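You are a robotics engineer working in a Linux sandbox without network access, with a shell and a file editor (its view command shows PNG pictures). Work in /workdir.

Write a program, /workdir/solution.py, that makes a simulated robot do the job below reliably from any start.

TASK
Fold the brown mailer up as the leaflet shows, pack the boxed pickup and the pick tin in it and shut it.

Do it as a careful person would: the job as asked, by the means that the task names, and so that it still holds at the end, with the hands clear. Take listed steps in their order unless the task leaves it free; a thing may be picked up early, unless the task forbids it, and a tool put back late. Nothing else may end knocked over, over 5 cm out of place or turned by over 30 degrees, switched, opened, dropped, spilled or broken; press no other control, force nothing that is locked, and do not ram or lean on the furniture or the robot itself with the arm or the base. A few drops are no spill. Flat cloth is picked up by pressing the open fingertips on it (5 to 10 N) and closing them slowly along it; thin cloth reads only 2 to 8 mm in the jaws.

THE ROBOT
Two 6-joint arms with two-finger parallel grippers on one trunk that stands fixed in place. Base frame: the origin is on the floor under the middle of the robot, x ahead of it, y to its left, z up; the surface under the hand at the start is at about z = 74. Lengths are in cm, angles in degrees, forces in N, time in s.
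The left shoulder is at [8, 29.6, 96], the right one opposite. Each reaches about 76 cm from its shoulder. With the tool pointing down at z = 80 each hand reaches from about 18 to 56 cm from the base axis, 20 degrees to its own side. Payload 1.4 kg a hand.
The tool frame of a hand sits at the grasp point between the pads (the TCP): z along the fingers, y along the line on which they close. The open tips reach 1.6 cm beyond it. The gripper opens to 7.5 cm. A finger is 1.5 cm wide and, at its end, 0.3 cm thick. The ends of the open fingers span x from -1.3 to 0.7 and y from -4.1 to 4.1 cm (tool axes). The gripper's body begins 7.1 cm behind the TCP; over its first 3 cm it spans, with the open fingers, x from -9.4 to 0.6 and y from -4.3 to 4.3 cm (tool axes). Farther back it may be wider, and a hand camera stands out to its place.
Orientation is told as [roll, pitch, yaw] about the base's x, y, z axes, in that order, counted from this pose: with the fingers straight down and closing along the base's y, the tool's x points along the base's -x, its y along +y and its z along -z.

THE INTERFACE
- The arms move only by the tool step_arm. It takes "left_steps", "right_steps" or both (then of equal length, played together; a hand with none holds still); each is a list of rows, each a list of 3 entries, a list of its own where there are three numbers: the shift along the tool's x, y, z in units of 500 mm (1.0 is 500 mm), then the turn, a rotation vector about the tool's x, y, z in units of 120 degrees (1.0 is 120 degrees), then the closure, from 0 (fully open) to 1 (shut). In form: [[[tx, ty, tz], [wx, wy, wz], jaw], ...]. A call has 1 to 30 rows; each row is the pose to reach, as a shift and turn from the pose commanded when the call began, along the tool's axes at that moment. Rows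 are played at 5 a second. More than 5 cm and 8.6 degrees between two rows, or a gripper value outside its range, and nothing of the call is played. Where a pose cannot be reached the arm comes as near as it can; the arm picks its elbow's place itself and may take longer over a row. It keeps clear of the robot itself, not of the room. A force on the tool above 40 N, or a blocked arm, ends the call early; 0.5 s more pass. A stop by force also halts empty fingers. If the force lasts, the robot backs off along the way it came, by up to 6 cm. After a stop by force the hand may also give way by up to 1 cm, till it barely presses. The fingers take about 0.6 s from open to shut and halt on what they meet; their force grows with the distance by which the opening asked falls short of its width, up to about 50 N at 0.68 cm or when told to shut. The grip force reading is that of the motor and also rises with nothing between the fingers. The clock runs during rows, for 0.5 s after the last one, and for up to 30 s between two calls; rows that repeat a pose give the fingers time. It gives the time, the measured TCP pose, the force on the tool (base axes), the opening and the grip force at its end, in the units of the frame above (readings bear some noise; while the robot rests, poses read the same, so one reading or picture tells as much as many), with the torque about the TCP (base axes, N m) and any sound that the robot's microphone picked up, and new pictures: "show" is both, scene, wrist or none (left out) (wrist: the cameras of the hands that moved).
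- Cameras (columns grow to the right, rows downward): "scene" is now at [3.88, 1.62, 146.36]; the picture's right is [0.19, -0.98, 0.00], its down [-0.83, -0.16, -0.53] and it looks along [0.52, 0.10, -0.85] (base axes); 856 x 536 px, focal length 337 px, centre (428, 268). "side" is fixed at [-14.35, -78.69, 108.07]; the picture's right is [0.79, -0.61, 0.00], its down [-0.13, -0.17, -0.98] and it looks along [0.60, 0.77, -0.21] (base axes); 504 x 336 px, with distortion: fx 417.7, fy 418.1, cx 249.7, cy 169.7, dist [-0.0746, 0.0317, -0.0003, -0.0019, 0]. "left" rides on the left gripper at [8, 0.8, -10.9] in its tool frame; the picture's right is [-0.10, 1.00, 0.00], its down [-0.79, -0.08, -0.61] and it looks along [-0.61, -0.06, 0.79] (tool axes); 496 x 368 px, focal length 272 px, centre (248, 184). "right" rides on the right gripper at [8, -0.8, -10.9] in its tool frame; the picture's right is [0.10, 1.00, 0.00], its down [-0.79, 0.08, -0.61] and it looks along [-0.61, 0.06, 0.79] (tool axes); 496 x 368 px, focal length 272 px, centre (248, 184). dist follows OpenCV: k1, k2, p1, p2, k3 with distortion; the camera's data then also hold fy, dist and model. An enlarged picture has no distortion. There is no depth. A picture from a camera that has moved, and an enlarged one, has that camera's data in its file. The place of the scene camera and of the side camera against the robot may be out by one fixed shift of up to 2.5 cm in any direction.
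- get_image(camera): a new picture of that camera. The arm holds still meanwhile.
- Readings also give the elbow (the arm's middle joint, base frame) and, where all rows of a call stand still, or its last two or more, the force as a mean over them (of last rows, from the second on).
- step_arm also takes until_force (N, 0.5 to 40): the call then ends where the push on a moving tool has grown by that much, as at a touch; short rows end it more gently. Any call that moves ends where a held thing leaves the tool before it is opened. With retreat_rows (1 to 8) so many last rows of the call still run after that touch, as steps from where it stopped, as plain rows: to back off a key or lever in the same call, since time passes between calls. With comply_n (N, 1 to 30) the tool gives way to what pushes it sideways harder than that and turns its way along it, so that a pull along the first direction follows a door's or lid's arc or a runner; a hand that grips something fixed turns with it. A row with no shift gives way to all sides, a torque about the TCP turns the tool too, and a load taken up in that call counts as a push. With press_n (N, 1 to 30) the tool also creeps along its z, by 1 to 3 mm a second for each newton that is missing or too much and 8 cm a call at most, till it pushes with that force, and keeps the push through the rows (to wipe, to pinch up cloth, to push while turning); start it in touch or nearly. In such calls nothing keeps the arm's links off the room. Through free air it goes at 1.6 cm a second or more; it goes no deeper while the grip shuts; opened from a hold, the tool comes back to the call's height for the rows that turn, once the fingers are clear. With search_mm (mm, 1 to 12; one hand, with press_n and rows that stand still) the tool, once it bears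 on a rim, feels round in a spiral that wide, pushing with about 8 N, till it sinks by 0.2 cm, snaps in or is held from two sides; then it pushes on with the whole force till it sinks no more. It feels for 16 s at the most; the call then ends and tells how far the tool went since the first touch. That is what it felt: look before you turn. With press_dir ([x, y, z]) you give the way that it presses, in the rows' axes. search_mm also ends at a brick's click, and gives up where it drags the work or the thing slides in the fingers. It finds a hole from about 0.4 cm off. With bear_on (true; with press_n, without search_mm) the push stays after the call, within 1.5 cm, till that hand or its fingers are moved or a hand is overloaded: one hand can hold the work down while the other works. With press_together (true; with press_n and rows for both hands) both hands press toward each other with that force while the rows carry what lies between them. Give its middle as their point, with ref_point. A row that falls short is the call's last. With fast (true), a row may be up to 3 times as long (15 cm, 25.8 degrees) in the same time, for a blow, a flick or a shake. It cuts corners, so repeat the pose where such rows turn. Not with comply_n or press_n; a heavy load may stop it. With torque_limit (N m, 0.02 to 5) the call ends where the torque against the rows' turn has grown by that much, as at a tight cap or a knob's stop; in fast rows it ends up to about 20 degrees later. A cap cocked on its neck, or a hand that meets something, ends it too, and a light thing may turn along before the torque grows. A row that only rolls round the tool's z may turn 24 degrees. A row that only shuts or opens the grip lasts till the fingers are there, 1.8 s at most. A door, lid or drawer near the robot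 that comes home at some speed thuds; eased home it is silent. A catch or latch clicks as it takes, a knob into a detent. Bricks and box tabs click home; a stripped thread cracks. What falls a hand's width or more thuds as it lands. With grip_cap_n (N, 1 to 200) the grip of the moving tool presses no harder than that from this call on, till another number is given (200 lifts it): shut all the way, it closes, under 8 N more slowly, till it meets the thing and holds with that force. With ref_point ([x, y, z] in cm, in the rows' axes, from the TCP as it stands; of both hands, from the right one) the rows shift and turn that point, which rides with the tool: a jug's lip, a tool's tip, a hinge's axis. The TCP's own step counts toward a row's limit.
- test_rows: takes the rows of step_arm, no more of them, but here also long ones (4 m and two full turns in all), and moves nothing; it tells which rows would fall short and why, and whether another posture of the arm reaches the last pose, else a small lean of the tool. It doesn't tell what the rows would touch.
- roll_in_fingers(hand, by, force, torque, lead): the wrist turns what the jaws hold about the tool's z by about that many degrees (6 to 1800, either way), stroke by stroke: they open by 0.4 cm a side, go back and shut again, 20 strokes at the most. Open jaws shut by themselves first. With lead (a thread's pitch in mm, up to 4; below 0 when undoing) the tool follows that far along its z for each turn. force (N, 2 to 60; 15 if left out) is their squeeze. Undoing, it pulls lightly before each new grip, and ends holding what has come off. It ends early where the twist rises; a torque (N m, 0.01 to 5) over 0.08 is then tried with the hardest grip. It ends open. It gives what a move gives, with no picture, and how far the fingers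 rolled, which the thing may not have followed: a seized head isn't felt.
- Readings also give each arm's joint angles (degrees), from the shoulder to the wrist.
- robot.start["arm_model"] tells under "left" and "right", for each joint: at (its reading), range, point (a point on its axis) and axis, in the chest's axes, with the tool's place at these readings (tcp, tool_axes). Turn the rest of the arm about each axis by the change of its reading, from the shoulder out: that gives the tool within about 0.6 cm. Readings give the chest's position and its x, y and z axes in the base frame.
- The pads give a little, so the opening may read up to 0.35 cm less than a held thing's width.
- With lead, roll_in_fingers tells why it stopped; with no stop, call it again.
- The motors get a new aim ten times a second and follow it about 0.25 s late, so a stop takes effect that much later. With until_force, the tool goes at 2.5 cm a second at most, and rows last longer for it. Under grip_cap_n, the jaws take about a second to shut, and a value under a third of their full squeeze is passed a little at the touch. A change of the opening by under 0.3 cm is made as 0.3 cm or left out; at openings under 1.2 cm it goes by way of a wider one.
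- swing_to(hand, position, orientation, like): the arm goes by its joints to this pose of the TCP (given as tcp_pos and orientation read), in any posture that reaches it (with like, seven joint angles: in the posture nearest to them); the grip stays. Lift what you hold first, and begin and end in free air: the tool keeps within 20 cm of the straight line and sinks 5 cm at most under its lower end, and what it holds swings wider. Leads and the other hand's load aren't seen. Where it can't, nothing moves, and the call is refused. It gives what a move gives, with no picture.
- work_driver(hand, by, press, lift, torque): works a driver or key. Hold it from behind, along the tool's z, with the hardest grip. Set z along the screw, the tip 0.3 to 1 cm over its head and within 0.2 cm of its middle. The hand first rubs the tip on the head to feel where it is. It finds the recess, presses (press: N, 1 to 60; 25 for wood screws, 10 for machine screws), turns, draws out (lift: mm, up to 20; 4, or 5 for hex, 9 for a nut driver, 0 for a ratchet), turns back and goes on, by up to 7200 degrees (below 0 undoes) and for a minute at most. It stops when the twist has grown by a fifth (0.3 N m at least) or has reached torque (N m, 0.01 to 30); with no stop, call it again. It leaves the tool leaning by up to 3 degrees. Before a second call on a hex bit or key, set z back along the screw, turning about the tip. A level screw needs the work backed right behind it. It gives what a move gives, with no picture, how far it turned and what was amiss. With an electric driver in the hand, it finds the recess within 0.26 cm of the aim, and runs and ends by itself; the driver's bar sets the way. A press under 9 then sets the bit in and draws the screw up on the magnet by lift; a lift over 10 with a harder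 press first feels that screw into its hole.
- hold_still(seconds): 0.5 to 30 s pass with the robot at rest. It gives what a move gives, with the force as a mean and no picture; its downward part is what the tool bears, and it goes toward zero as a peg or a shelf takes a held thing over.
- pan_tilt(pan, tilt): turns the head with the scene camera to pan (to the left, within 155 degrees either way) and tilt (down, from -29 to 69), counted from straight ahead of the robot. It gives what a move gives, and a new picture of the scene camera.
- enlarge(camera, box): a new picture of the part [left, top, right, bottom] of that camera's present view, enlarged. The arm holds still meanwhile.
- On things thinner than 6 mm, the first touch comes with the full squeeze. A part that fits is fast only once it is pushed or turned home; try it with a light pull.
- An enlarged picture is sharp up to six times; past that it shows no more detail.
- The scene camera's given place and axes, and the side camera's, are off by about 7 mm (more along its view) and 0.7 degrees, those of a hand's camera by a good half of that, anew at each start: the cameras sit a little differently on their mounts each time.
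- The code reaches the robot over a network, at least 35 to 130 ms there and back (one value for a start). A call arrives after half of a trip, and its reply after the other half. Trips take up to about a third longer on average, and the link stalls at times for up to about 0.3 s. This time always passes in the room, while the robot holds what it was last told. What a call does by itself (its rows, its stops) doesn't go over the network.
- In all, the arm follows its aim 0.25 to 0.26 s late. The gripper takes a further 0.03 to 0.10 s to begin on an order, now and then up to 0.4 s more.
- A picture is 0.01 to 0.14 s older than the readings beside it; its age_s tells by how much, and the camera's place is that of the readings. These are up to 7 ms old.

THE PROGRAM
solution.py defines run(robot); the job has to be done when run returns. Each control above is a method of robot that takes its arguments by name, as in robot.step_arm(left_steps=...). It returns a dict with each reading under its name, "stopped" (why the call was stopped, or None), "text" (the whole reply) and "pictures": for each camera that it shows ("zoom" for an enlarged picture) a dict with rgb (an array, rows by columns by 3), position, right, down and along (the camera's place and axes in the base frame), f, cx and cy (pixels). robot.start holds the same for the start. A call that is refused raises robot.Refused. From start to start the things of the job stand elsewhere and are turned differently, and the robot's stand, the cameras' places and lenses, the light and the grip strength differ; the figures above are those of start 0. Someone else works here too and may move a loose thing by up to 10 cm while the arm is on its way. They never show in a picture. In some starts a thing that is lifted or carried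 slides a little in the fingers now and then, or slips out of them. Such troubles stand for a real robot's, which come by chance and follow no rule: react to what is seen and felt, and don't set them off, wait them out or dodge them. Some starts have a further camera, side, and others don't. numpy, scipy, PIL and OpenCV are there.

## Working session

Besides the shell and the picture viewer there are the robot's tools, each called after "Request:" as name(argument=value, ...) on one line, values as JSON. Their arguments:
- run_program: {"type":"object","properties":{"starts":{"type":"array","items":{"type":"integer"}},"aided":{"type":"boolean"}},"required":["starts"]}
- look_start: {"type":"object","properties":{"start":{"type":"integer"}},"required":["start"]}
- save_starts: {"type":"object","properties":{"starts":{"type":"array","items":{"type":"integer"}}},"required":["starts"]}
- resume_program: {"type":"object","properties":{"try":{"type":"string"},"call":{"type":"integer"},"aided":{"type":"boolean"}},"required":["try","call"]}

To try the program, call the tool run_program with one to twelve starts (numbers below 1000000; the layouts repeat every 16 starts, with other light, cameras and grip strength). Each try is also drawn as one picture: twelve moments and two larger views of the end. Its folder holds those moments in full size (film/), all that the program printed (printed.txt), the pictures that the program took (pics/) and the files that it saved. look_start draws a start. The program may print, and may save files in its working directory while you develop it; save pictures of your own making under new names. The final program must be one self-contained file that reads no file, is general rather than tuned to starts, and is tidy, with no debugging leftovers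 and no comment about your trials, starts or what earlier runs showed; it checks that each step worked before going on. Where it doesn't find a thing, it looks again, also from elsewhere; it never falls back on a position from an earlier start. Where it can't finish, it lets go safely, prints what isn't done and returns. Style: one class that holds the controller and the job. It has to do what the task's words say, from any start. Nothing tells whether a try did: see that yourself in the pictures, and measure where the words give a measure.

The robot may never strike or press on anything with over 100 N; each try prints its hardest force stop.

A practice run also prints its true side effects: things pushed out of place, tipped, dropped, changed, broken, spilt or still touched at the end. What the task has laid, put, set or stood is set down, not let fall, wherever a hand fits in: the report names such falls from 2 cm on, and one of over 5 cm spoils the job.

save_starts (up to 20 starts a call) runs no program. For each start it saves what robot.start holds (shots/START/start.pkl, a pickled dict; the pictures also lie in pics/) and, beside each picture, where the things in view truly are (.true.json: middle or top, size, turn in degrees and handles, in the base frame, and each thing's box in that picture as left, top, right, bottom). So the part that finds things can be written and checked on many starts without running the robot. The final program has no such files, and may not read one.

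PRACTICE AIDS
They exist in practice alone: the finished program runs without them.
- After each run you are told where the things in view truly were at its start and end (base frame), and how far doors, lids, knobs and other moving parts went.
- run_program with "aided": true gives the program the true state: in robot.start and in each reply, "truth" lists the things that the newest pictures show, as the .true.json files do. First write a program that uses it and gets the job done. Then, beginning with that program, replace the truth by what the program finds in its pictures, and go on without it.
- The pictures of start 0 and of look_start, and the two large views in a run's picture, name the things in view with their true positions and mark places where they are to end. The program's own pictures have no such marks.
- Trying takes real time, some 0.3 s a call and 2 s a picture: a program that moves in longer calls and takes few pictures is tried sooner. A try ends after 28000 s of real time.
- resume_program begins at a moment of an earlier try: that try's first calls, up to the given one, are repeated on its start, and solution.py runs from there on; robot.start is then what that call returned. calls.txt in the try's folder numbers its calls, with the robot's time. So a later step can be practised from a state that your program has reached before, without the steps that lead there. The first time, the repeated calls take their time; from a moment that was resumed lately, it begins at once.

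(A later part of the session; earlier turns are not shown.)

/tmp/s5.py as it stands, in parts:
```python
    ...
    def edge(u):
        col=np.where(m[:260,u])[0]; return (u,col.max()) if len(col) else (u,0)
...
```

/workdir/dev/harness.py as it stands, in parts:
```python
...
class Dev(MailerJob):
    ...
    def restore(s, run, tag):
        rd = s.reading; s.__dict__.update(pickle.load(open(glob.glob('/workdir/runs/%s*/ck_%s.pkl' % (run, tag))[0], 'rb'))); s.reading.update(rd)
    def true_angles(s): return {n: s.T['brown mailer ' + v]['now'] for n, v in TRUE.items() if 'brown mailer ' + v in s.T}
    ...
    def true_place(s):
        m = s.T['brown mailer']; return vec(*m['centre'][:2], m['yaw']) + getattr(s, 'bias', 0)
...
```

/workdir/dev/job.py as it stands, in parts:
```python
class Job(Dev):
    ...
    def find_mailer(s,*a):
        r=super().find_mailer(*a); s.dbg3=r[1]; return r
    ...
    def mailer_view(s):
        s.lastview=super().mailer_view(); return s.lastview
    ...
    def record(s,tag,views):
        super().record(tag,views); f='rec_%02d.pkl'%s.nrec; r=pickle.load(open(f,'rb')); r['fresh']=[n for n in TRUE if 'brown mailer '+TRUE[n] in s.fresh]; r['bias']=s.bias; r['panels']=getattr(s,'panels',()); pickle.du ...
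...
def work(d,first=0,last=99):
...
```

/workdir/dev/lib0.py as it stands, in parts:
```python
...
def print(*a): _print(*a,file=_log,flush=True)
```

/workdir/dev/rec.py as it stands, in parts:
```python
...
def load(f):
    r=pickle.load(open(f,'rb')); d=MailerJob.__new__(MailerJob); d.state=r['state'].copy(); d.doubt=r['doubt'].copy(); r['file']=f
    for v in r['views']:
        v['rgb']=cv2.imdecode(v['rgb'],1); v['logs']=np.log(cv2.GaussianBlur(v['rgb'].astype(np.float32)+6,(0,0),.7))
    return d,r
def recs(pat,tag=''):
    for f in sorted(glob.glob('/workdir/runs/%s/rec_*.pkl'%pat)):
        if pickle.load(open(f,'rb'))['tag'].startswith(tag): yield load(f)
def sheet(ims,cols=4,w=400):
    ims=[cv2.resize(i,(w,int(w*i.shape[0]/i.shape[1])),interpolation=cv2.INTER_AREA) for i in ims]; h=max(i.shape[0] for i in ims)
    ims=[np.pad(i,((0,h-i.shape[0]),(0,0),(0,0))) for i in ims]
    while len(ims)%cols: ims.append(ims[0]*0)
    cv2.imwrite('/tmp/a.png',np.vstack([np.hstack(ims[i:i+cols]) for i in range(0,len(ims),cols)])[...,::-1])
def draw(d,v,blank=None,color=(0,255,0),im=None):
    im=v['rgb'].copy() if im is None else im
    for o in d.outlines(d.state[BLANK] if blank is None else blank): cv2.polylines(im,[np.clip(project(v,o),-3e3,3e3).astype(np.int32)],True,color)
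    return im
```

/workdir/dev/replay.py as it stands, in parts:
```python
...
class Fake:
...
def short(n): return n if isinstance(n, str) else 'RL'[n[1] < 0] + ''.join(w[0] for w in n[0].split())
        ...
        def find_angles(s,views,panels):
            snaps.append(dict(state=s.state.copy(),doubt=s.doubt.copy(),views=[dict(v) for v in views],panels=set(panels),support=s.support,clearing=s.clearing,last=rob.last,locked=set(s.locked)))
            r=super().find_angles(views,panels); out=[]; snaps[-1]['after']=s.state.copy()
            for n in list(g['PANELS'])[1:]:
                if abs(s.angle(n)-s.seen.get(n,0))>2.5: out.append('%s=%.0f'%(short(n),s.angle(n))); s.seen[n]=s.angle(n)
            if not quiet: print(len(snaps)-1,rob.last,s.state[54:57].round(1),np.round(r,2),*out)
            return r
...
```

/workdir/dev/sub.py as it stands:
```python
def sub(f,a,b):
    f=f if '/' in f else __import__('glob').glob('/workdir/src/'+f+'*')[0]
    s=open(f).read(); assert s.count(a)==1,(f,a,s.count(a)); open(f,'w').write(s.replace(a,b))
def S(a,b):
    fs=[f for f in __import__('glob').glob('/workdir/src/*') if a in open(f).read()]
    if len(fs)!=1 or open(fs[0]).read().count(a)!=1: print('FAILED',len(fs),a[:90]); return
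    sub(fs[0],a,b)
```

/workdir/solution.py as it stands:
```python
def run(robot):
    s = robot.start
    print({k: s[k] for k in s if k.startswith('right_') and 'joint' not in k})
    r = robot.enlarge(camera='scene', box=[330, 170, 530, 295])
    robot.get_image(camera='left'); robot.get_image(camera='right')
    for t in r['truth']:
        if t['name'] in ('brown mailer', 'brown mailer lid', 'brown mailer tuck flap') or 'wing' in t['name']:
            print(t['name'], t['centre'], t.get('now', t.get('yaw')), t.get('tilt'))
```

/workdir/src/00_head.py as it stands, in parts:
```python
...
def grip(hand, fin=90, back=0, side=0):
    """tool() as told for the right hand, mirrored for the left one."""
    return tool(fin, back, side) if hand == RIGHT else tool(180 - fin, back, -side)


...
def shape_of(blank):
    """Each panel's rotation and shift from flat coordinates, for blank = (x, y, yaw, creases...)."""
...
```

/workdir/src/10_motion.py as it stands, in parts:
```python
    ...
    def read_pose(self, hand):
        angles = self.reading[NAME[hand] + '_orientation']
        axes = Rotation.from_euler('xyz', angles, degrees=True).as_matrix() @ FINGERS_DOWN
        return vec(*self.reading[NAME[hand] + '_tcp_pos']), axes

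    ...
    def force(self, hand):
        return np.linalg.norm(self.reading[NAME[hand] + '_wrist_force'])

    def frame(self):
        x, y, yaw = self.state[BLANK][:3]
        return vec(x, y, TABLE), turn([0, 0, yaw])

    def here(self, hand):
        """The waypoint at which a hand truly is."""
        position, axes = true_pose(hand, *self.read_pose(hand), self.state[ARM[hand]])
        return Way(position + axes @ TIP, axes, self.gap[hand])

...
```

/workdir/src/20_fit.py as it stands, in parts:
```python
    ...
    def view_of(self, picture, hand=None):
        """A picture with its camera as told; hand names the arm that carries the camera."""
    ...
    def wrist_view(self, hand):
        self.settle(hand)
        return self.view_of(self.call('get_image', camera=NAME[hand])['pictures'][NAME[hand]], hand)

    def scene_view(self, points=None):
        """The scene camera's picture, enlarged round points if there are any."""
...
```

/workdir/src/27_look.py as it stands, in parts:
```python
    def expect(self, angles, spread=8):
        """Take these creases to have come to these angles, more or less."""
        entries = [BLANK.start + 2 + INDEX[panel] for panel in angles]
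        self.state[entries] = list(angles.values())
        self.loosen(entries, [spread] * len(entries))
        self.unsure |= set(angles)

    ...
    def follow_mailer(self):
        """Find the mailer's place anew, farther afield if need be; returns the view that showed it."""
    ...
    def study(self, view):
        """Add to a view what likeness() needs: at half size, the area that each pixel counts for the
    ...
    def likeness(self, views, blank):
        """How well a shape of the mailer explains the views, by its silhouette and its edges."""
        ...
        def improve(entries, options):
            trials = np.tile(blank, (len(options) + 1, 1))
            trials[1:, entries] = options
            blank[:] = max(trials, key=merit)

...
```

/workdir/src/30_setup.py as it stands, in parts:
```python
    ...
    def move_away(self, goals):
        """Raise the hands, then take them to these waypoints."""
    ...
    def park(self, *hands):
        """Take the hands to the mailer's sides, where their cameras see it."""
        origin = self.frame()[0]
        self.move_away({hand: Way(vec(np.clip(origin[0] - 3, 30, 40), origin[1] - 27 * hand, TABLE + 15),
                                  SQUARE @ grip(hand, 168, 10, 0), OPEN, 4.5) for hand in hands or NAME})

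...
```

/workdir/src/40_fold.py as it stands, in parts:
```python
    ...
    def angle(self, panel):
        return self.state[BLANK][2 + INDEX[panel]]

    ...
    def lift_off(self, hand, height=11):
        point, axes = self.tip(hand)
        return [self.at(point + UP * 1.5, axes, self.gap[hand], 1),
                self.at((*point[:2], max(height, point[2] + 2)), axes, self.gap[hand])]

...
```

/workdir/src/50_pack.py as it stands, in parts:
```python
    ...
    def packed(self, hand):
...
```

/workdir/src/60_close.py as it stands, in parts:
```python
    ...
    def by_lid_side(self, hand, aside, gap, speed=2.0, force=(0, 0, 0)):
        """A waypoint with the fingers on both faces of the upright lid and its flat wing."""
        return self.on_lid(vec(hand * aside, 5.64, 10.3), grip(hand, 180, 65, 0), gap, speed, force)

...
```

View /tmp/a.png

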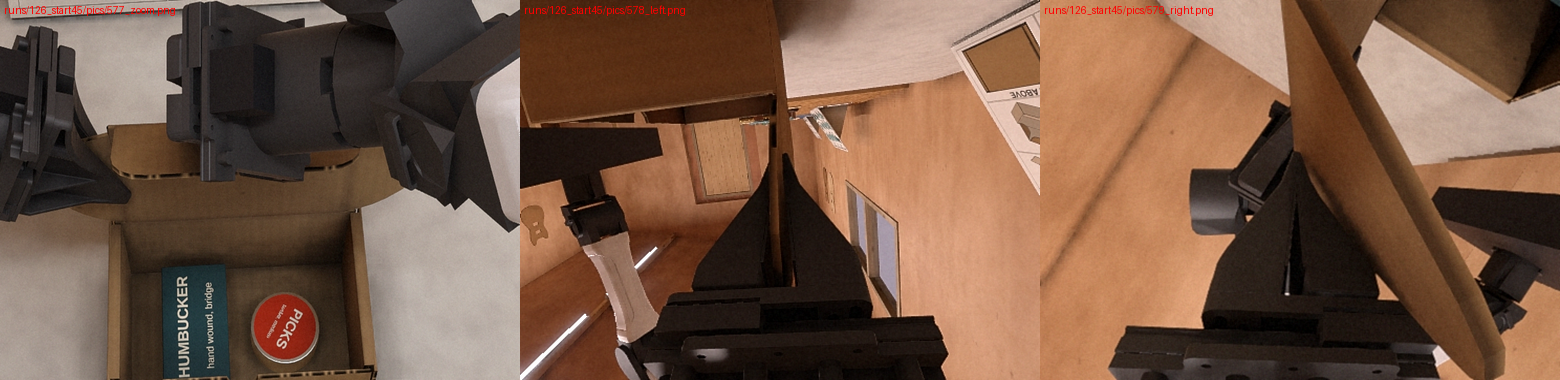

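```bash
cd /workdir && cat > dev/r.py <<'E'
def run(robot):
    d=Job(robot); d.restore('122_start45','14'); d.side=1; hand=1
    d.command={h:d.read_pose(h) for h in NAME}; d.gap={h:0 for h in NAME}
    d.go(1,*d.lift_off(1,25)); d.go(-1,*[d.by_lid_side(-1,7.1,3)]*3,d.by_lid_side(-1,18,3))
    d.expect({'tuck':76}); d.park(); d.follow_mailer(); origin=d.frame()[0]
    for aside,height,back in ((21,26,10),(22,25,20),(24,22,30),(19,29,12)):
        d.move_away({hand: Way(vec(np.clip(origin[0] - 3, 30, 40), origin[1] - aside * hand, TABLE + height), SQUARE @ grip(hand, 168, back, 0), OPEN, 4.5) for hand in NAME})
        V=[d.mailer_view(),d.wrist_view(1),d.wrist_view(-1)]; d.record('hi',V); V=[d.study(v) for v in V]; L=[]
        for tuck in range(19,100,9):
            b=d.state[BLANK].copy(); b[2+INDEX['tuck']]=tuck; L.append([d.likeness([v],b) for v in V])
        L=np.array(L); print(aside,height,back,d.true_angles()['tuck']); print((L-L.max(0)).T.round())
E
dev/mk r
```

```text
(no output)
```

Request:
resume_program(try="122_start45", call=519, aided=true)

```text
start 45: the program ran to its end; ended at 931 s after 31 calls; force stops 0; side effects: none; picture: runs/127_start45/film.png
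truly, at the start (base frame, cm): brown mailer middle [35.2, -3.3, 74.1], turned -79.0 degrees; boxed pickup middle [46.8, 24.4, 75.3], turned -12.0 degrees; brown mailer inside top [35.6, -3.2, 74.3], turned -79.0 degrees; pick tin middle [36.5, -35.6, 74.8], turned 139.0 degrees; brown mailer left outer wall middle [32.9, 9.3, 74.1], turned to -0.0 degrees (shut 90.0, open 0.0); brown mailer right wall top middle [38.3, -19.6, 74.1], turned to 0.0 degrees (shut 90.0, open 0.0); brown mailer left wall top middle [32.2, 13.0, 74.1], turned to 0.0 degrees (shut 90.0, open 0.0); brown mailer right outer wall middle [37.6, -15.9, 74.1], turned to -0.0 degrees (shut 90.0, open 0.0); brown mailer right inner wall middle [38.9, -23.3, 74.1], turned to 0.0 degrees (shut 90.0, open 0.0); brown mailer right front ear middle [28.5, -16.3, 74.1], turned to -0.0 degrees (shut 90.0, open 0.0); brown mailer left inner wall middle [31.5, 16.6, 74.1], turned to 0.0 degrees (shut 90.0, open 0.0); brown mailer left front ear middle [24.3, 6.4, 74.1], turned to -0.0 degrees (shut 90.0, open 0.0); brown mailer left back ear middle [41.9, 9.6, 74.1], turned to 0.0 degrees (shut 90.0, open 0.0); brown mailer right back ear middle [46.1, -13.0, 74.1], turned to 0.0 degrees (shut 90.0, open 0.0); brown mailer front wall middle [26.3, -5.0, 74.1], turned to 0.0 degrees (shut 90.0, open 0.0); brown mailer back wall middle [44.2, -1.6, 74.1], turned to -0.0 degrees (shut 90.0, open 0.0)
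truly, at the end (base frame, cm): brown mailer middle [31.9, -13.7, 74.1], turned -101.0 degrees; boxed pickup middle [33.0, -11.1, 75.6], turned -11.0 degrees; brown mailer inside top [32.3, -13.8, 74.3], turned -101.0 degrees; pick tin middle [31.5, -17.2, 75.1], turned 137.0 degrees; brown mailer right lid wing middle [34.1, -25.1, 86.4], turned to -2.0 degrees (shut 90.0, open 0.0); brown mailer tuck flap middle [33.0, -13.9, 94.1], turned to 27.1 degrees (shut 90.0, open 0.0); brown mailer left lid wing middle [38.2, -4.0, 86.4], turned to 0.8 degrees (shut 90.0, open 0.0); brown mailer right wall top middle [30.1, -22.5, 81.1], turned to 89.6 degrees (shut 90.0, open 0.0); brown mailer left wall top middle [33.7, -4.9, 81.1], turned to 89.9 degrees (shut 90.0, open 0.0); brown mailer lid middle [36.1, -14.5, 86.4], turned to 11.6 degrees (shut 90.0, open 0.0); brown mailer right outer wall middle [30.0, -22.9, 77.6], turned to 89.6 degrees (shut 90.0, open 0.0); brown mailer left front ear middle [30.6, -4.2, 77.5], turned to 89.5 degrees (shut 90.0, open 0.0); brown mailer right inner wall middle [30.2, -22.2, 77.7], turned to 89.8 degrees (shut 90.0, open 0.0); brown mailer left outer wall middle [33.7, -4.5, 77.6], turned to 89.6 degrees (shut 90.0, open 0.0); brown mailer right front ear middle [27.0, -21.9, 77.5], turned to 89.5 degrees (shut 90.0, open 0.0); brown mailer left inner wall middle [33.6, -5.2, 77.7], turned to 89.5 degrees (shut 90.0, open 0.0)
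truly, parts that move: brown mailer left outer wall turns from 90 (shut) to 0 (open) degrees: -0 at the start, -0 to 89.6 on the way, 89.6 at the end; brown mailer right wall top turns from 90 (shut) to 0 (open) degrees: 0 at the start, 0 to 89.7 on the way, 89.6 at the end; brown mailer left wall top turns from 90 (shut) to 0 (open) degrees: 0 at the start, 0 to 90 on the way, 89.9 at the end; brown mailer right outer wall turns from 90 (shut) to 0 (open) degrees: -0 at the start, -0 to 89.6 on the way, 89.6 at the end; brown mailer right inner wall turns from 90 (shut) to 0 (open) degrees: 0 at the start, 0 to 89.8 on the way, 89.8 at the end; brown mailer right front ear turns from 90 (shut) to 0 (open) degrees: -0 at the start, -0 to 89.5 on the way, 89.5 at the end; brown mailer left inner wall turns from 90 (shut) to 0 (open) degrees: 0 at the start, 0 to 89.5 on the way, 89.5 at the end; brown mailer left front ear turns from 90 (shut) to 0 (open) degrees: -0 at the start, -0 to 89.5 on the way, 89.5 at the end
```

```bash
cd /workdir && R=$(ls -d runs/* | sort -t/ -k2 -n | tail -1); cat $R/log.txt $R/printed.txt; python3 - ${R#runs/} <<'E'
exec(open('/workdir/dev/rec.py').read())
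ims=[]
for d,r in recs(sys.argv[1],'hi'): ims+=[v['rgb'] for v in r['views'][:2]]
sheet(ims[::2]+ims[1::2],4,400)
E
```

```text
21 26 10 27.1
[[-36. -14. -10.  -4.   0.  -1.  -8. -11. -17.]
 [-20. -22. -16. -10.  -3.   0.  -7. -10. -11.]
 [-21. -19. -14.  -9.  -4.   0.  -0.  -1.  -5.]]
22 25 20 27.1
[[-39. -16. -11.  -5.   0.  -2.  -8. -12. -17.]
 [-25. -16.  -8.  -6.  -2.   0.  -1.  -2. -13.]
 [ -8.  -6.  -6.  -7.  -4.  -2.   0.  -5.  -7.]]
24 22 30 27.1
[[-37. -15. -11.  -4.   0.  -2.  -8. -11. -17.]
 [ -9.  -2.  -1.   0.  -1.  -0.  -0.  -1.  -4.]
 [-17. -17. -10.  -7.  -6.  -5.  -4.   0.  -5.]]
19 29 12 27.1
[[-37. -15. -10.  -5.   0.  -2.  -8. -11. -17.]
 [ -1.  -4.  -5.  -5.  -1.  -0.   0.  -0.  -1.]
 [-34. -30. -18. -12.  -4.  -0.   0.  -1.  -5.]]
```

View /tmp/a.png

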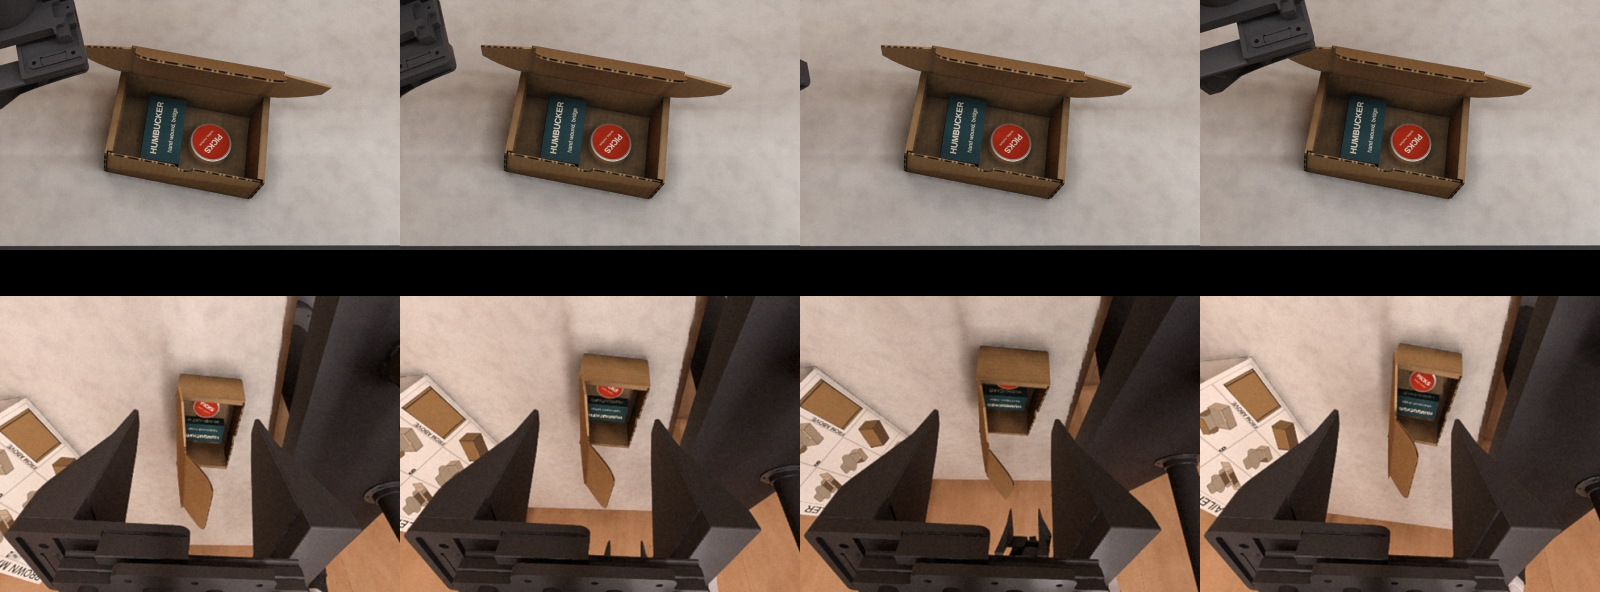

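```bash
cd /workdir && cat > /tmp/t1.py <<'E'
exec(open('/workdir/dev/rec.py').read())
ck=pickle.load(open('/workdir/runs/122_start45/ck_14.pkl','rb')); ims=[]
for d,r in recs('127_start45','hi'):
    d.support,d.clearing=ck['support'],ck['clearing']; t=time.time()
    f=d.find_angles(r['views'],{'lid','tuck'}); print(d.angle('lid').round(),d.angle('tuck').round(),np.round(f,2),'%.1fs'%(time.time()-t))
    V=r['views']; L=[]
    for tuck in range(19,100,9):
        b=d.state[BLANK].copy(); b[2+INDEX['tuck']]=tuck; L.append([d.likeness([v],b) for v in V])
    L=np.array(L); print((L-L.max(0)).T.round())
    ims.append(draw(d,V[1]))
sheet(ims,4,400)
E
python3 /tmp/t1.py
```

```text
31.0 89.0 [0.3 0.5 0.6] 2.8s
[[-86. -68. -65. -59. -51. -38. -25.  -9.   0.]
 [ -0.  -8. -14. -21. -23. -24. -20. -14.   0.]
 [-77. -76. -72. -64. -55. -44. -32.  -6.   0.]]
115.0 76.0 [0.3 0.3 0.5] 2.8s
[[  0.   0.   0.   0.   0.   0.   0.   0.   0.]
 [-12.  -5.  -3.   0.  -1.  -1.  -1.  -1.  -1.]
 [  0.  -0.  -0.  -0.  -0.  -0.  -0.  -0.  -0.]]
117.0 76.0 [0.2 0.4 0.6] 2.8s
[[ 0.  0.  0.  0.  0.  0.  0.  0.  0.]
 [-4.  0. -3. -3. -4. -4. -3. -3. -3.]
 [-0. -0. -0. -0. -0. -0. -0.  0.  0.]]
22.0 87.0 [0.3 0.5 0.6] 2.8s
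[[-41. -43. -44. -41. -34. -24. -13.   0.  -4.]
 [ -8.   0.  -3.  -9. -17. -18. -14. -10.  -9.]
 [-59. -63. -63. -58. -52. -44. -31.  -4.   0.]]
```

```bash
cd /workdir && cat > /tmp/t1.py <<'E'
exec(open('/workdir/dev/rec.py').read())
ck=pickle.load(open('/workdir/runs/122_start45/ck_14.pkl','rb')); ims=[]
for k,(d,r) in enumerate(recs('127_start45','hi')):
    d.support,d.clearing=ck['support'],ck['clearing']; m=r['T']['brown mailer']; print('place',d.state[PLACE],m['centre'],m['yaw'])
    V=[d.study(v) for v in r['views']]
    if k==0: ims+=[draw(d,v) for v in V]+[np.clip(128+np.sign(v['card'])*120,0,255).astype(np.uint8)[...,None].repeat(3,2) for v in V]
    d.state[PLACE]=vec(*m['centre'][:2],m['yaw'])+(.5,.1,.3); d.expect({'lid':11.6,'tuck':27},3); print(np.round([d.fit(v) for v in V],2),d.state[PLACE],d.angle('lid'),d.angle('tuck'))
    L=[]
    for tuck in range(19,100,9):
        b=d.state[BLANK].copy(); b[2+INDEX['tuck']]=tuck; L.append([d.likeness([v],b) for v in V])
    L=np.array(L); print(L.max(0));print((L-L.max(0)).T.round())
sheet(ims,3,400)
E
python3 /tmp/t1.py
```

```text
place [ 33.3 -13.3  76.4] [31.9, -13.7, 74.1] -101.0Traceback (most recent call last):
  File "/tmp/t1.py", line 7, in <module>
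    d.state[PLACE]=vec(*m['centre'][:2],m['yaw'])+(.5,.1,.3); d.expect({'lid':11.6,'tuck':27},3); print(np.round([d.fit(v) for v in V],2),d.state[PLACE],d.angle('lid'),d.angle('tuck'))
                                                              ~~~~~~~~^^^^^^^^^^^^^^^^^^^^^^^^^^
  File "<string>", line 806, in expect
AttributeError: 'MailerJob' object has no attribute 'unsure'
```

View /tmp/a.png

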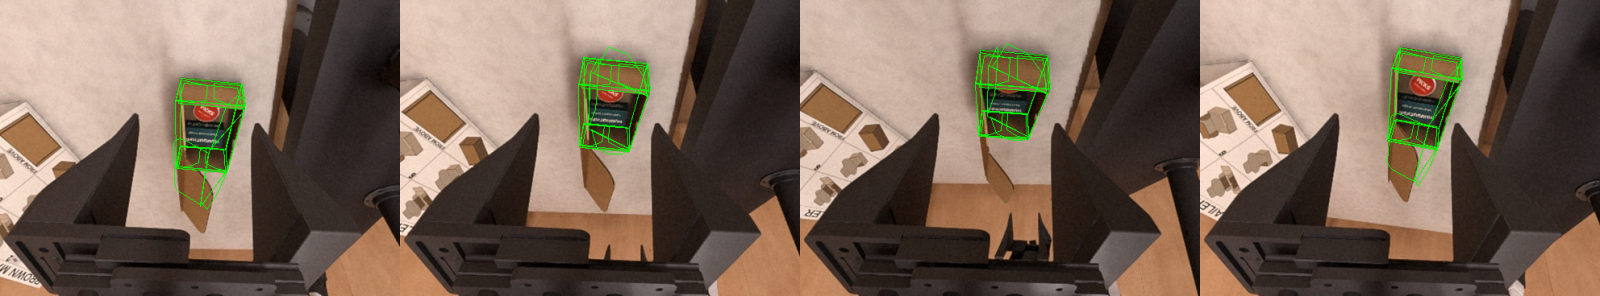

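```bash
cd /workdir && sed -i "s/d=MailerJob.__new__(MailerJob); d.state=r\['state'\].copy();/d=MailerJob.__new__(MailerJob); d.unsure=set(); d.state=r['state'].copy();/" dev/rec.py && python3 /tmp/t1.py
```

```text
place [ 33.3 -13.3  76.4] [31.9, -13.7, 74.1] -101.0
[0.6 0.9 0.8] [  32.7  -13.4 -101.4] 14.525372291322444 22.360183291896778
[323.9 356.7 348.3]
[[ -4.   0.  -4.  -6. -12. -16. -17. -18. -18.]
 [  0. -12. -43. -55. -63. -64. -65. -61. -55.]
 [ -6.   0. -27. -45. -62. -71. -75. -76. -75.]]
place [ 33.3 -13.3  76.4] [31.9, -13.7, 74.1] -101.0
[0.6 0.9 0.8] [  32.5  -13.4 -101.3] 13.383451199656404 23.56950859589708
[336.3 354.6 367.9]
[[ -7.   0.  -4.  -8. -13. -17. -18. -19. -19.]
 [  0.  -1. -28. -46. -48. -55. -67. -71. -69.]
 [  0.  -2.  -2. -16. -31. -47. -57. -62. -61.]]
place [ 33.3 -13.3  76.4] [31.9, -13.7, 74.1] -101.0
[0.6 0.7 0.7] [  32.5  -13.4 -101.3] 13.410092485305547 23.545005649455966
[337.9 297.8 405.6]
[[ -7.   0.  -4.  -9. -13. -17. -18. -20. -20.]
 [ -5.   0. -16. -25. -34. -34. -43. -46. -47.]
 [ -4.   0. -17. -14. -14. -20. -28. -37. -47.]]
place [ 33.3 -13.3  76.4] [31.9, -13.7, 74.1] -101.0
[0.6 0.8 0.9] [  32.7  -13.4 -101.5] 14.49798775576202 22.61101099687001
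[310.1 335.6 337.6]
[[ -3.   0.  -4.  -6. -10. -15. -17. -17. -17.]
 [  0. -14. -43. -50. -57. -59. -58. -54. -49.]
 [  0.  -7. -37. -50. -63. -70. -74. -72. -71.]]
```

View /tmp/a.png

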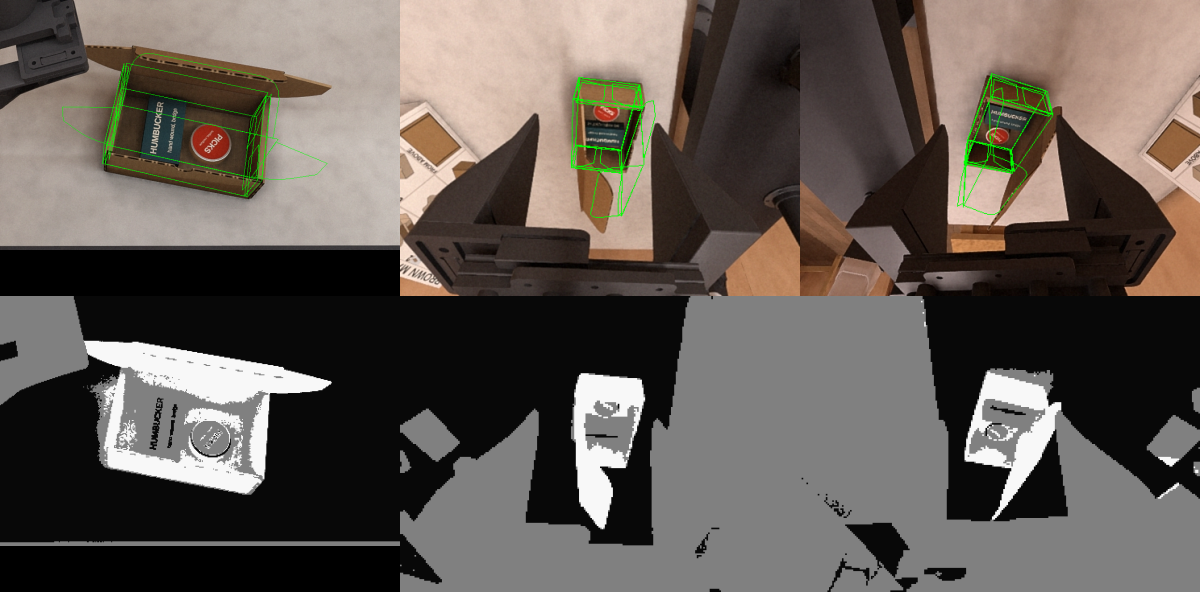

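```bash
cd /workdir && cat dev/sub.py && python3 - <<'E'
exec(open('dev/sub.py').read())
S('''            self.state[PLACE], _ = self.find_mailer(self.scene_view(), range(0, 360, 5), 20)
''','''            self.state[PLACE], _ = self.find_mailer(self.scene_view(), self.all_twists(), 20)
''')
S('''    def follow_mailer(self):
''','''    def all_twists(self):
        """The turns that a wide search tries. A standing box looks much the same from behind."""
        return range(-80, 81, 5) if self.locked else range(0, 360, 5)

    def follow_mailer(self):
''')
S('''        self.state[PLACE] = 38, 0, 0
        self.state[PLACE], score = self.find_mailer(self.view_of(self.scene), range(0, 360, 5), 36)
''','''        self.state[PLACE[:2]] = 38, 0
        self.state[PLACE], score = self.find_mailer(self.view_of(self.scene), self.all_twists(), 36)
''')
S('''            improve([2 + INDEX['lid'], 2 + INDEX['tuck']],
                    [(lid, tuck) for lid in range(0, 91, 10) for tuck in range(60, 106, 15)])
''','''            improve([0, 2 + INDEX['lid'], 2 + INDEX['tuck']],
                    [(blank[0] + shift, lid, tuck) for shift in (-3, -1.5, 0, 1.5)
                     for lid in range(0, 91, 10) for tuck in range(15, 106, 15)])
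''')
S('''            improve([2 + INDEX[panel]], np.arange(-48 if panel in EARS else -6, 115, 6)[:, None])
''','''            least, most = -48 if panel in EARS else -6, 90 if panel == 'lid' else 114
            improve([2 + INDEX[panel]], np.arange(least, most + 1, 6)[:, None])
''')
S('''    def park(self, *hands):
        """Take the hands to the mailer's sides, where their cameras see it."""
        origin = self.frame()[0]
        self.move_away({hand: Way(vec(np.clip(origin[0] - 3, 30, 40), origin[1] - 27 * hand, TABLE + 15),
                                  SQUARE @ grip(hand, 168, 10, 0), OPEN, 4.5) for hand in hands or NAME})
''','''    def park(self):
        """Take the hands to the mailer's sides, where their cameras see it; the tuck flap shows only from high up."""
        origin, (aside, height) = self.frame()[0], (22, 26) if 'tuck' in self.unsure else (27, 15)
        self.move_away({hand: Way(vec(np.clip(origin[0] - 3, 30, 40), origin[1] - aside * hand, TABLE + height),
                                  SQUARE @ grip(hand, 168, 10, 0), OPEN, 4.5) for hand in NAME})
''')
S('''        """A waypoint on the tuck flap's outer face; the push draws the fingertips toward its edge, so aim short."""
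        radius = np.interp(angle, (40, 85), (5.2, 4))
''','''        """A waypoint on the tuck flap's outer face. At first the lid gives way, which brings the crease nearer;
        later the push draws the fingertips toward the flap's edge."""
        radius = np.interp(angle, (50, 110), (5.5, 4.2))
''')
S('''        first = min(self.angle('lid'), 54) - 6
''','''        self.unsure.add('tuck')
        first = min(self.angle('lid'), 54) - 6
''')
S('''    def packed(self, hand):
''','''    def seen_inside(self, hand):
        """Whether a hand's item shows in the mailer."""
''')
S("lambda: self.packed(hand), self.pack","lambda: self.seen_inside(hand), self.pack")
S('''        yield 'shut the lid', lambda: angle('lid') > 84, self.shut_lid, RIGHT, FOR_BOX
''','''        yield ('shut the lid', lambda: angle('lid') > 84 and not any(map(self.seen_inside, NAME)),
               self.shut_lid, RIGHT, FOR_BOX)
''')
E
grep -n "park(" src/*; for n in 46 47 48 49 50; do python3 dev/replay.py 122_start$n > /tmp/rp_$n.txt 2>&1 & done; wait; tail -n 7 /tmp/rp_4[6-9].txt /tmp/rp_50.txt; cat runs/122_start{46,47,48,49,50}/ck_14.txt; nproc
```

```text
def sub(f,a,b):
    f=f if '/' in f else __import__('glob').glob('/workdir/src/'+f+'*')[0]
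    s=open(f).read(); assert s.count(a)==1,(f,a,s.count(a)); open(f,'w').write(s.replace(a,b))
def S(a,b):
    fs=[f for f in __import__('glob').glob('/workdir/src/*') if a in open(f).read()]
    if len(fs)!=1 or open(fs[0]).read().count(a)!=1: print('FAILED',len(fs),a[:90]); return
    sub(fs[0],a,b)
src/27_look.py:106:        self.park()
src/30_setup.py:24:    def park(self):
==> /tmp/rp_46.txt <==
20 521_left [ 39.2  -0.3 -87.7] [0.84 0.44 0.  ]
21 544_left [ 39.2  -0.2 -87.9] [0.84 0.44 0.  ]
22 569_left [ 39.6  -0.8 -87.4] [0.88 0.36 0.  ] tuck=74
23 587_left [ 39.5  -0.7 -87.3] [0.84 0.41 0.  ] Rw=103
24 604_left [ 39.2  -0.8 -87.9] [0.78 0.43 0.  ] Lw=103
25 617_left [ 39.   -1.  -88.6] [0.56 0.95 0.51] lid=94 tuck=90
pictures used 155 of 155

==> /tmp/rp_47.txt <==
23 584_left [ 38.9  -0.  -89.2] [0.84 0.56 0.34]
24 608_left [ 38.9   0.  -89.7] [0.85 0.52 0.35]
25 633_left [ 38.7  -0.5 -90.5] [0.83 0.44 0.3 ] tuck=73
26 650_left [ 38.3  -0.3 -90.1] [0.79 0.44 0.37] Rw=101
27 666_left [ 38.2  -0.3 -90. ] [0.71 0.49 0.25] Lw=104
28 680_left [ 37.9  -0.5 -90.9] [0.52 0.81 0.62] lid=94 tuck=90
pictures used 171 of 171

==> /tmp/rp_48.txt <==
20 526_left [ 38.6   0.2 -89.3] [0.86 0.52 0.62]
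21 545_left [ 38.6   0.2 -89.3] [0.89 0.47 0.64]
22 570_left [ 39.2  -0.3 -89.4] [0.93 0.36 0.52] tuck=76
23 587_left [ 39.2  -0.3 -89.5] [0.87 0.48 0.52] Rw=97
24 604_left [ 38.9  -0.3 -89.7] [0.83 0.52 0.56] Lw=105
25 617_left [ 39.2  -0.4 -89.9] [0.58 0.77 0.93] lid=94 tuck=90
pictures used 157 of 157

==> /tmp/rp_49.txt <==
5 183_left [  33.5  -11.1 -106. ] [0.92 0.64 0.59]
6 202_left [ 32.5 -11.9 -87.7] [0.92 0.57 0.67]
7 255_left [ 32.5 -11.9 -87.7] [0.9  0.59 0.63]
8 267_zoom [ 32.6 -11.9 -87.7] [0.83 0.85] Lw=13
9 302_left [ 31.6 -12.8 -87.3] [0.79 0.4  0.51] front=18 back=80 lid=5
diverged wanted scene, got /workdir/runs/122_start49/pics/324_right.png in ['scene_view', 'follow_mailer', 'measure', 'look', 'achieve', 'bring_to']
pictures used 92 of 196

==> /tmp/rp_50.txt <==
1 095_left [  35.8    2.9 -119.1] [0.81 0.69 0.52]
2 121_left [ 32.4  -0.  -88.7] [0.77 0.61 0.63]
3 170_left [ 32.4  -0.  -88.7] [0.77 0.61 0.62]
4 182_zoom [ 32.5  -0.  -88.7] [0.84 0.69] Rw=10
5 220_left [ 31.4   1.5 -87.9] [0.69 0.47 0.44] front=24 back=81 lid=6 Rw=13
diverged wanted zoom, got /workdir/runs/122_start50/pics/236_right.png in ['scene_view', 'mailer_view', 'follow_mailer', 'measure', 'look', 'achieve']
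pictures used 69 of 159
CALL 494
CALL 558
CALL 495
2cat: runs/122_start49/ck_14.txt: No such file or directory
cat: runs/122_start50/ck_14.txt: No such file or directory
```

```bash
cd /workdir && cat /tmp/rp_46.txt | cut -c1-90 | head -22; cat > dev/r.py <<'E'
class T(Job):
    def show(s,h):
        s.scene_view(s.frame()[0]+vec([-12,-22,0],[22,22,0],[0,0,16])); a=s.true_angles(); b=np.r_[s.true_place(),s.state[57:]]
        for n in('back','lid','tuck'): b[2+INDEX[n]]=a[n]
        R,t=shape_of(b); q=(s.here(1).point-t[INDEX['tuck']])@R[INDEX['tuck']]
        if s.gap[1]==0 and q[1]<31: print('  %.0f r%.1f n%.1f F%.0f'%(a['tuck'],q[1]-23.53,q[2],s.force(1)))
def run(robot):
    d=T(robot); n=[k for k,c in (('45',888.2),('46',0)) ]
    import os
    best=min(glob.glob('/workdir/runs/12[12]_start*/ck_14.txt'),key=lambda f:abs(float(open(f.replace('ck_14','calls')).readlines()[int(open(f).read().split()[1])-1].split()[1])-robot.start['clock']))
    d.restore(best.split('/')[-2],'14'); print(best); d.scene_view(); d.bias=d.state[54:57]-d.true_place()
    d.watch=('tuck',); d.watching=('fold_tuck',)
    work(d,14,99)
E
dev/mk r
```

```text
0 071_left [  41.7    1.5 -106. ] [0.92 0.73 0.49]
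1 095_left [  41.7    1.5 -106. ] [0.92 0.74 0.46]
2 122_left [ 31.6  -0.3 -89.8] [0.75 0.64 0.62]
3 173_left [ 31.6  -0.3 -89.8] [0.75 0.63 0.61]
4 185_zoom [ 31.7  -0.3 -89.8] [0.82 0.68] Rw=9
5 222_left [ 30.7   1.3 -88.9] [0.63 0.46 0.39] front=25 back=81 lid=5 Rw=13
6 239_left [ 38.9   0.4 -90.1] [0.78 0.46 0.37] front=19 back=77
7 257_left [ 38.8   0.5 -89.7] [0.78 0.57 0.5 ] back=95 Rbe=-23 Lbe=-30
8 275_left [ 38.7   0.6 -89.6] [0.82 0.49 0.45] back=80 lid=2 Rw=-3
9 293_left [ 38.6   1.2 -88.3] [0.74 0.5  0.48] front=63
10 310_left [ 38.4   1.3 -89. ] [0.75 0.51 0.5 ] Rfe=-17
11 329_left [ 38.2   1.2 -89.9] [0.72 0.5  0.49] Lfe=-16
12 351_left [ 37.6   1.8 -88.3] [0.85 0.58 0.47] front=95 Rfe=-39 Lfe=-39
13 367_left [ 39.6   0.1 -89.9] [0.84 0.59 0.6 ]
14 388_left [ 39.5   0.2 -89.9] [0.84 0.67 0.43] front=83 Rfe=90 Rbe=95
15 408_left [ 39.5   0.1 -89.9] [0.78 0.6  0.51] back=70 Lfe=96 Lbe=91
16 419_zoom [ 39.5   0.2 -89.5] [0.87 0.71] Ri=15
17 460_left [ 39.6   0.3 -88.3] [0.8  0.45 0.46] front=88 back=89 Ro=90 Rt=86 Ri=94
18 470_zoom [ 39.6   0.3 -88.6] [0.68 0.58] Li=14
19 497_left [ 39.4   0.1 -89.1] [0.8  0.47 0.  ] Lo=89 Lt=86 Li=94
20 521_left [ 39.2  -0.3 -87.7] [0.84 0.44 0.  ]
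21 544_left [ 39.2  -0.2 -87.9] [0.84 0.44 0.  ]
```

Request:
resume_program(try="122_start45", call=505, aided=true)

```text
start 45: the program ran to its end; ended at 1054 s after 92 calls; force stops 0; side effects: none; picture: runs/128_start45/film.png
truly, at the start (base frame, cm): brown mailer middle [35.2, -3.3, 74.1], turned -79.0 degrees; boxed pickup middle [46.8, 24.4, 75.3], turned -12.0 degrees; brown mailer inside top [35.6, -3.2, 74.3], turned -79.0 degrees; pick tin middle [36.5, -35.6, 74.8], turned 139.0 degrees; brown mailer left outer wall middle [32.9, 9.3, 74.1], turned to -0.0 degrees (shut 90.0, open 0.0); brown mailer right wall top middle [38.3, -19.6, 74.1], turned to 0.0 degrees (shut 90.0, open 0.0); brown mailer left wall top middle [32.2, 13.0, 74.1], turned to 0.0 degrees (shut 90.0, open 0.0); brown mailer right outer wall middle [37.6, -15.9, 74.1], turned to -0.0 degrees (shut 90.0, open 0.0); brown mailer right inner wall middle [38.9, -23.3, 74.1], turned to 0.0 degrees (shut 90.0, open 0.0); brown mailer right front ear middle [28.5, -16.3, 74.1], turned to -0.0 degrees (shut 90.0, open 0.0); brown mailer left inner wall middle [31.5, 16.6, 74.1], turned to 0.0 degrees (shut 90.0, open 0.0); brown mailer left front ear middle [24.3, 6.4, 74.1], turned to -0.0 degrees (shut 90.0, open 0.0); brown mailer left back ear middle [41.9, 9.6, 74.1], turned to 0.0 degrees (shut 90.0, open 0.0); brown mailer right back ear middle [46.1, -13.0, 74.1], turned to 0.0 degrees (shut 90.0, open 0.0); brown mailer front wall middle [26.3, -5.0, 74.1], turned to 0.0 degrees (shut 90.0, open 0.0); brown mailer back wall middle [44.2, -1.6, 74.1], turned to -0.0 degrees (shut 90.0, open 0.0)
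truly, at the end (base frame, cm): brown mailer middle [38.1, -0.9, 74.1], turned -88.0 degrees; boxed pickup middle [37.9, 2.5, 75.6], turned 2.0 degrees; brown mailer right wall top middle [38.4, -9.9, 81.1], turned to 89.6 degrees (shut 90.0, open 0.0); brown mailer left wall top middle [37.7, 8.1, 81.1], turned to 89.9 degrees (shut 90.0, open 0.0); brown mailer right front ear middle [35.2, -10.0, 77.5], turned to 89.5 degrees (shut 90.0, open 0.0); brown mailer right outer wall middle [38.4, -10.2, 77.6], turned to 89.6 degrees (shut 90.0, open 0.0); brown mailer right lid wing middle [38.5, -8.7, 78.3], turned to 98.1 degrees (shut 90.0, open 0.0); brown mailer right inner wall middle [38.4, -9.5, 77.7], turned to 89.8 degrees (shut 90.0, open 0.0); brown mailer left outer wall middle [37.7, 8.5, 77.6], turned to 89.6 degrees (shut 90.0, open 0.0); brown mailer left front ear middle [34.6, 8.0, 77.5], turned to 89.5 degrees (shut 90.0, open 0.0); brown mailer left lid wing middle [37.9, 6.7, 78.3], turned to 102.7 degrees (shut 90.0, open 0.0); brown mailer left inner wall middle [37.7, 7.7, 77.7], turned to 89.6 degrees (shut 90.0, open 0.0); brown mailer lid middle [38.1, -0.9, 80.8], turned to 91.4 degrees (shut 90.0, open 0.0); brown mailer front wall middle [32.4, -1.1, 77.6], turned to 89.4 degrees (shut 90.0, open 0.0); brown mailer tuck flap middle [32.7, -1.1, 77.5], turned to 88.2 degrees (shut 90.0, open 0.0); brown mailer back wall middle [43.6, -0.7, 77.6], turned to 91.0 degrees (shut 90.0, open 0.0)
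truly, parts that move: brown mailer left outer wall turns from 90 (shut) to 0 (open) degrees: -0 at the start, -0 to 89.6 on the way, 89.6 at the end; brown mailer right wall top turns from 90 (shut) to 0 (open) degrees: 0 at the start, 0 to 89.7 on the way, 89.6 at the end; brown mailer left wall top turns from 90 (shut) to 0 (open) degrees: 0 at the start, 0 to 90 on the way, 89.9 at the end; brown mailer right outer wall turns from 90 (shut) to 0 (open) degrees: -0 at the start, -0 to 89.6 on the way, 89.6 at the end; brown mailer right inner wall turns from 90 (shut) to 0 (open) degrees: 0 at the start, 0 to 89.8 on the way, 89.8 at the end; brown mailer right front ear turns from 90 (shut) to 0 (open) degrees: -0 at the start, -0 to 89.5 on the way, 89.5 at the end; brown mailer left inner wall turns from 90 (shut) to 0 (open) degrees: 0 at the start, 0 to 89.6 on the way, 89.6 at the end; brown mailer left front ear turns from 90 (shut) to 0 (open) degrees: -0 at the start, -0 to 89.5 on the way, 89.5 at the end
```

Request:
resume_program(try="122_start46", call=494, aided=true)

```text
start 46: the program ran to its end; ended at 1093 s after 96 calls; force stops 0; side effects: none; picture: runs/129_start46/film.png
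truly, at the start (base frame, cm): brown mailer middle [41.6, 1.7, 74.1], turned -106.0 degrees; boxed pickup middle [41.5, 41.3, 75.3], turned 51.0 degrees; brown mailer inside top [42.0, 1.6, 74.3], turned -106.0 degrees; pick tin middle [48.2, -34.8, 74.8], turned 138.0 degrees; brown mailer right front ear middle [29.8, -6.9, 74.1], turned to -0.0 degrees (shut 90.0, open 0.0); brown mailer right wall top middle [37.0, -14.2, 74.1], turned to 0.0 degrees (shut 90.0, open 0.0); brown mailer right outer wall middle [38.1, -10.6, 74.1], turned to -0.0 degrees (shut 90.0, open 0.0); brown mailer right inner wall middle [36.0, -17.8, 74.1], turned to 0.0 degrees (shut 90.0, open 0.0); brown mailer right back ear middle [47.0, -11.9, 74.1], turned to 0.0 degrees (shut 90.0, open 0.0); brown mailer front wall middle [32.9, 4.2, 74.1], turned to 0.0 degrees (shut 90.0, open 0.0); brown mailer left front ear middle [36.2, 15.2, 74.1], turned to -0.0 degrees (shut 90.0, open 0.0); brown mailer back wall middle [50.4, -0.8, 74.1], turned to -0.0 degrees (shut 90.0, open 0.0); brown mailer left outer wall middle [45.2, 14.0, 74.1], turned to -0.0 degrees (shut 90.0, open 0.0); brown mailer left wall top middle [46.2, 17.6, 74.1], turned to 0.0 degrees (shut 90.0, open 0.0); brown mailer left inner wall middle [47.2, 21.2, 74.1], turned to 0.0 degrees (shut 90.0, open 0.0); brown mailer right lid wing middle [55.9, -13.7, 74.1], turned to 0.0 degrees (shut 90.0, open 0.0)
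truly, at the end (base frame, cm): brown mailer middle [38.2, -0.6, 74.1], turned -88.0 degrees; boxed pickup middle [38.3, 2.9, 75.6], turned 2.0 degrees; brown mailer inside top [38.6, -0.5, 74.3], turned -88.0 degrees; pick tin middle [38.1, -4.1, 75.1], turned 141.0 degrees; brown mailer left wall top middle [37.9, 8.5, 81.1], turned to 89.9 degrees (shut 90.0, open 0.0); brown mailer right wall top middle [38.4, -9.6, 81.1], turned to 89.7 degrees (shut 90.0, open 0.0); brown mailer left outer wall middle [37.9, 8.8, 77.6], turned to 89.6 degrees (shut 90.0, open 0.0); brown mailer right outer wall middle [38.4, -9.9, 77.6], turned to 89.6 degrees (shut 90.0, open 0.0); brown mailer right front ear middle [35.3, -9.7, 77.5], turned to 89.5 degrees (shut 90.0, open 0.0); brown mailer left front ear middle [34.8, 8.4, 77.5], turned to 89.5 degrees (shut 90.0, open 0.0); brown mailer left lid wing middle [38.1, 7.1, 78.3], turned to 102.8 degrees (shut 90.0, open 0.0); brown mailer right lid wing middle [38.5, -8.3, 78.3], turned to 99.2 degrees (shut 90.0, open 0.0); brown mailer left inner wall middle [38.0, 8.1, 77.7], turned to 89.5 degrees (shut 90.0, open 0.0); brown mailer right inner wall middle [38.4, -9.2, 77.7], turned to 89.7 degrees (shut 90.0, open 0.0); brown mailer left back ear middle [41.0, 8.5, 77.4], turned to 89.5 degrees (shut 90.0, open 0.0); brown mailer right back ear middle [41.5, -9.5, 77.4], turned to 89.5 degrees (shut 90.0, open 0.0)
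truly, parts that move: brown mailer right front ear turns from 90 (shut) to 0 (open) degrees: -0 at the start, -71.6 to 153.3 on the way, 89.5 at the end; brown mailer right wall top turns from 90 (shut) to 0 (open) degrees: 0 at the start, -0.4 to 99.4 on the way, 89.7 at the end; brown mailer right outer wall turns from 90 (shut) to 0 (open) degrees: -0 at the start, -0 to 90.4 on the way, 89.6 at the end; brown mailer right inner wall turns from 90 (shut) to 0 (open) degrees: 0 at the start, 0 to 107.9 on the way, 89.7 at the end; brown mailer right back ear turns from 90 (shut) to 0 (open) degrees: 0 at the start, -56.1 to 158.1 on the way, 89.5 at the end; brown mailer front wall turns from 90 (shut) to 0 (open) degrees: 0 at the start, 0 to 159.1 on the way, 89.3 at the end; brown mailer left front ear turns from 90 (shut) to 0 (open) degrees: -0 at the start, -71.6 to 159.7 on the way, 89.5 at the end; brown mailer back wall turns from 90 (shut) to 0 (open) degrees: -0 at the start, -0.1 to 155.5 on the way, 91.1 at the end
```

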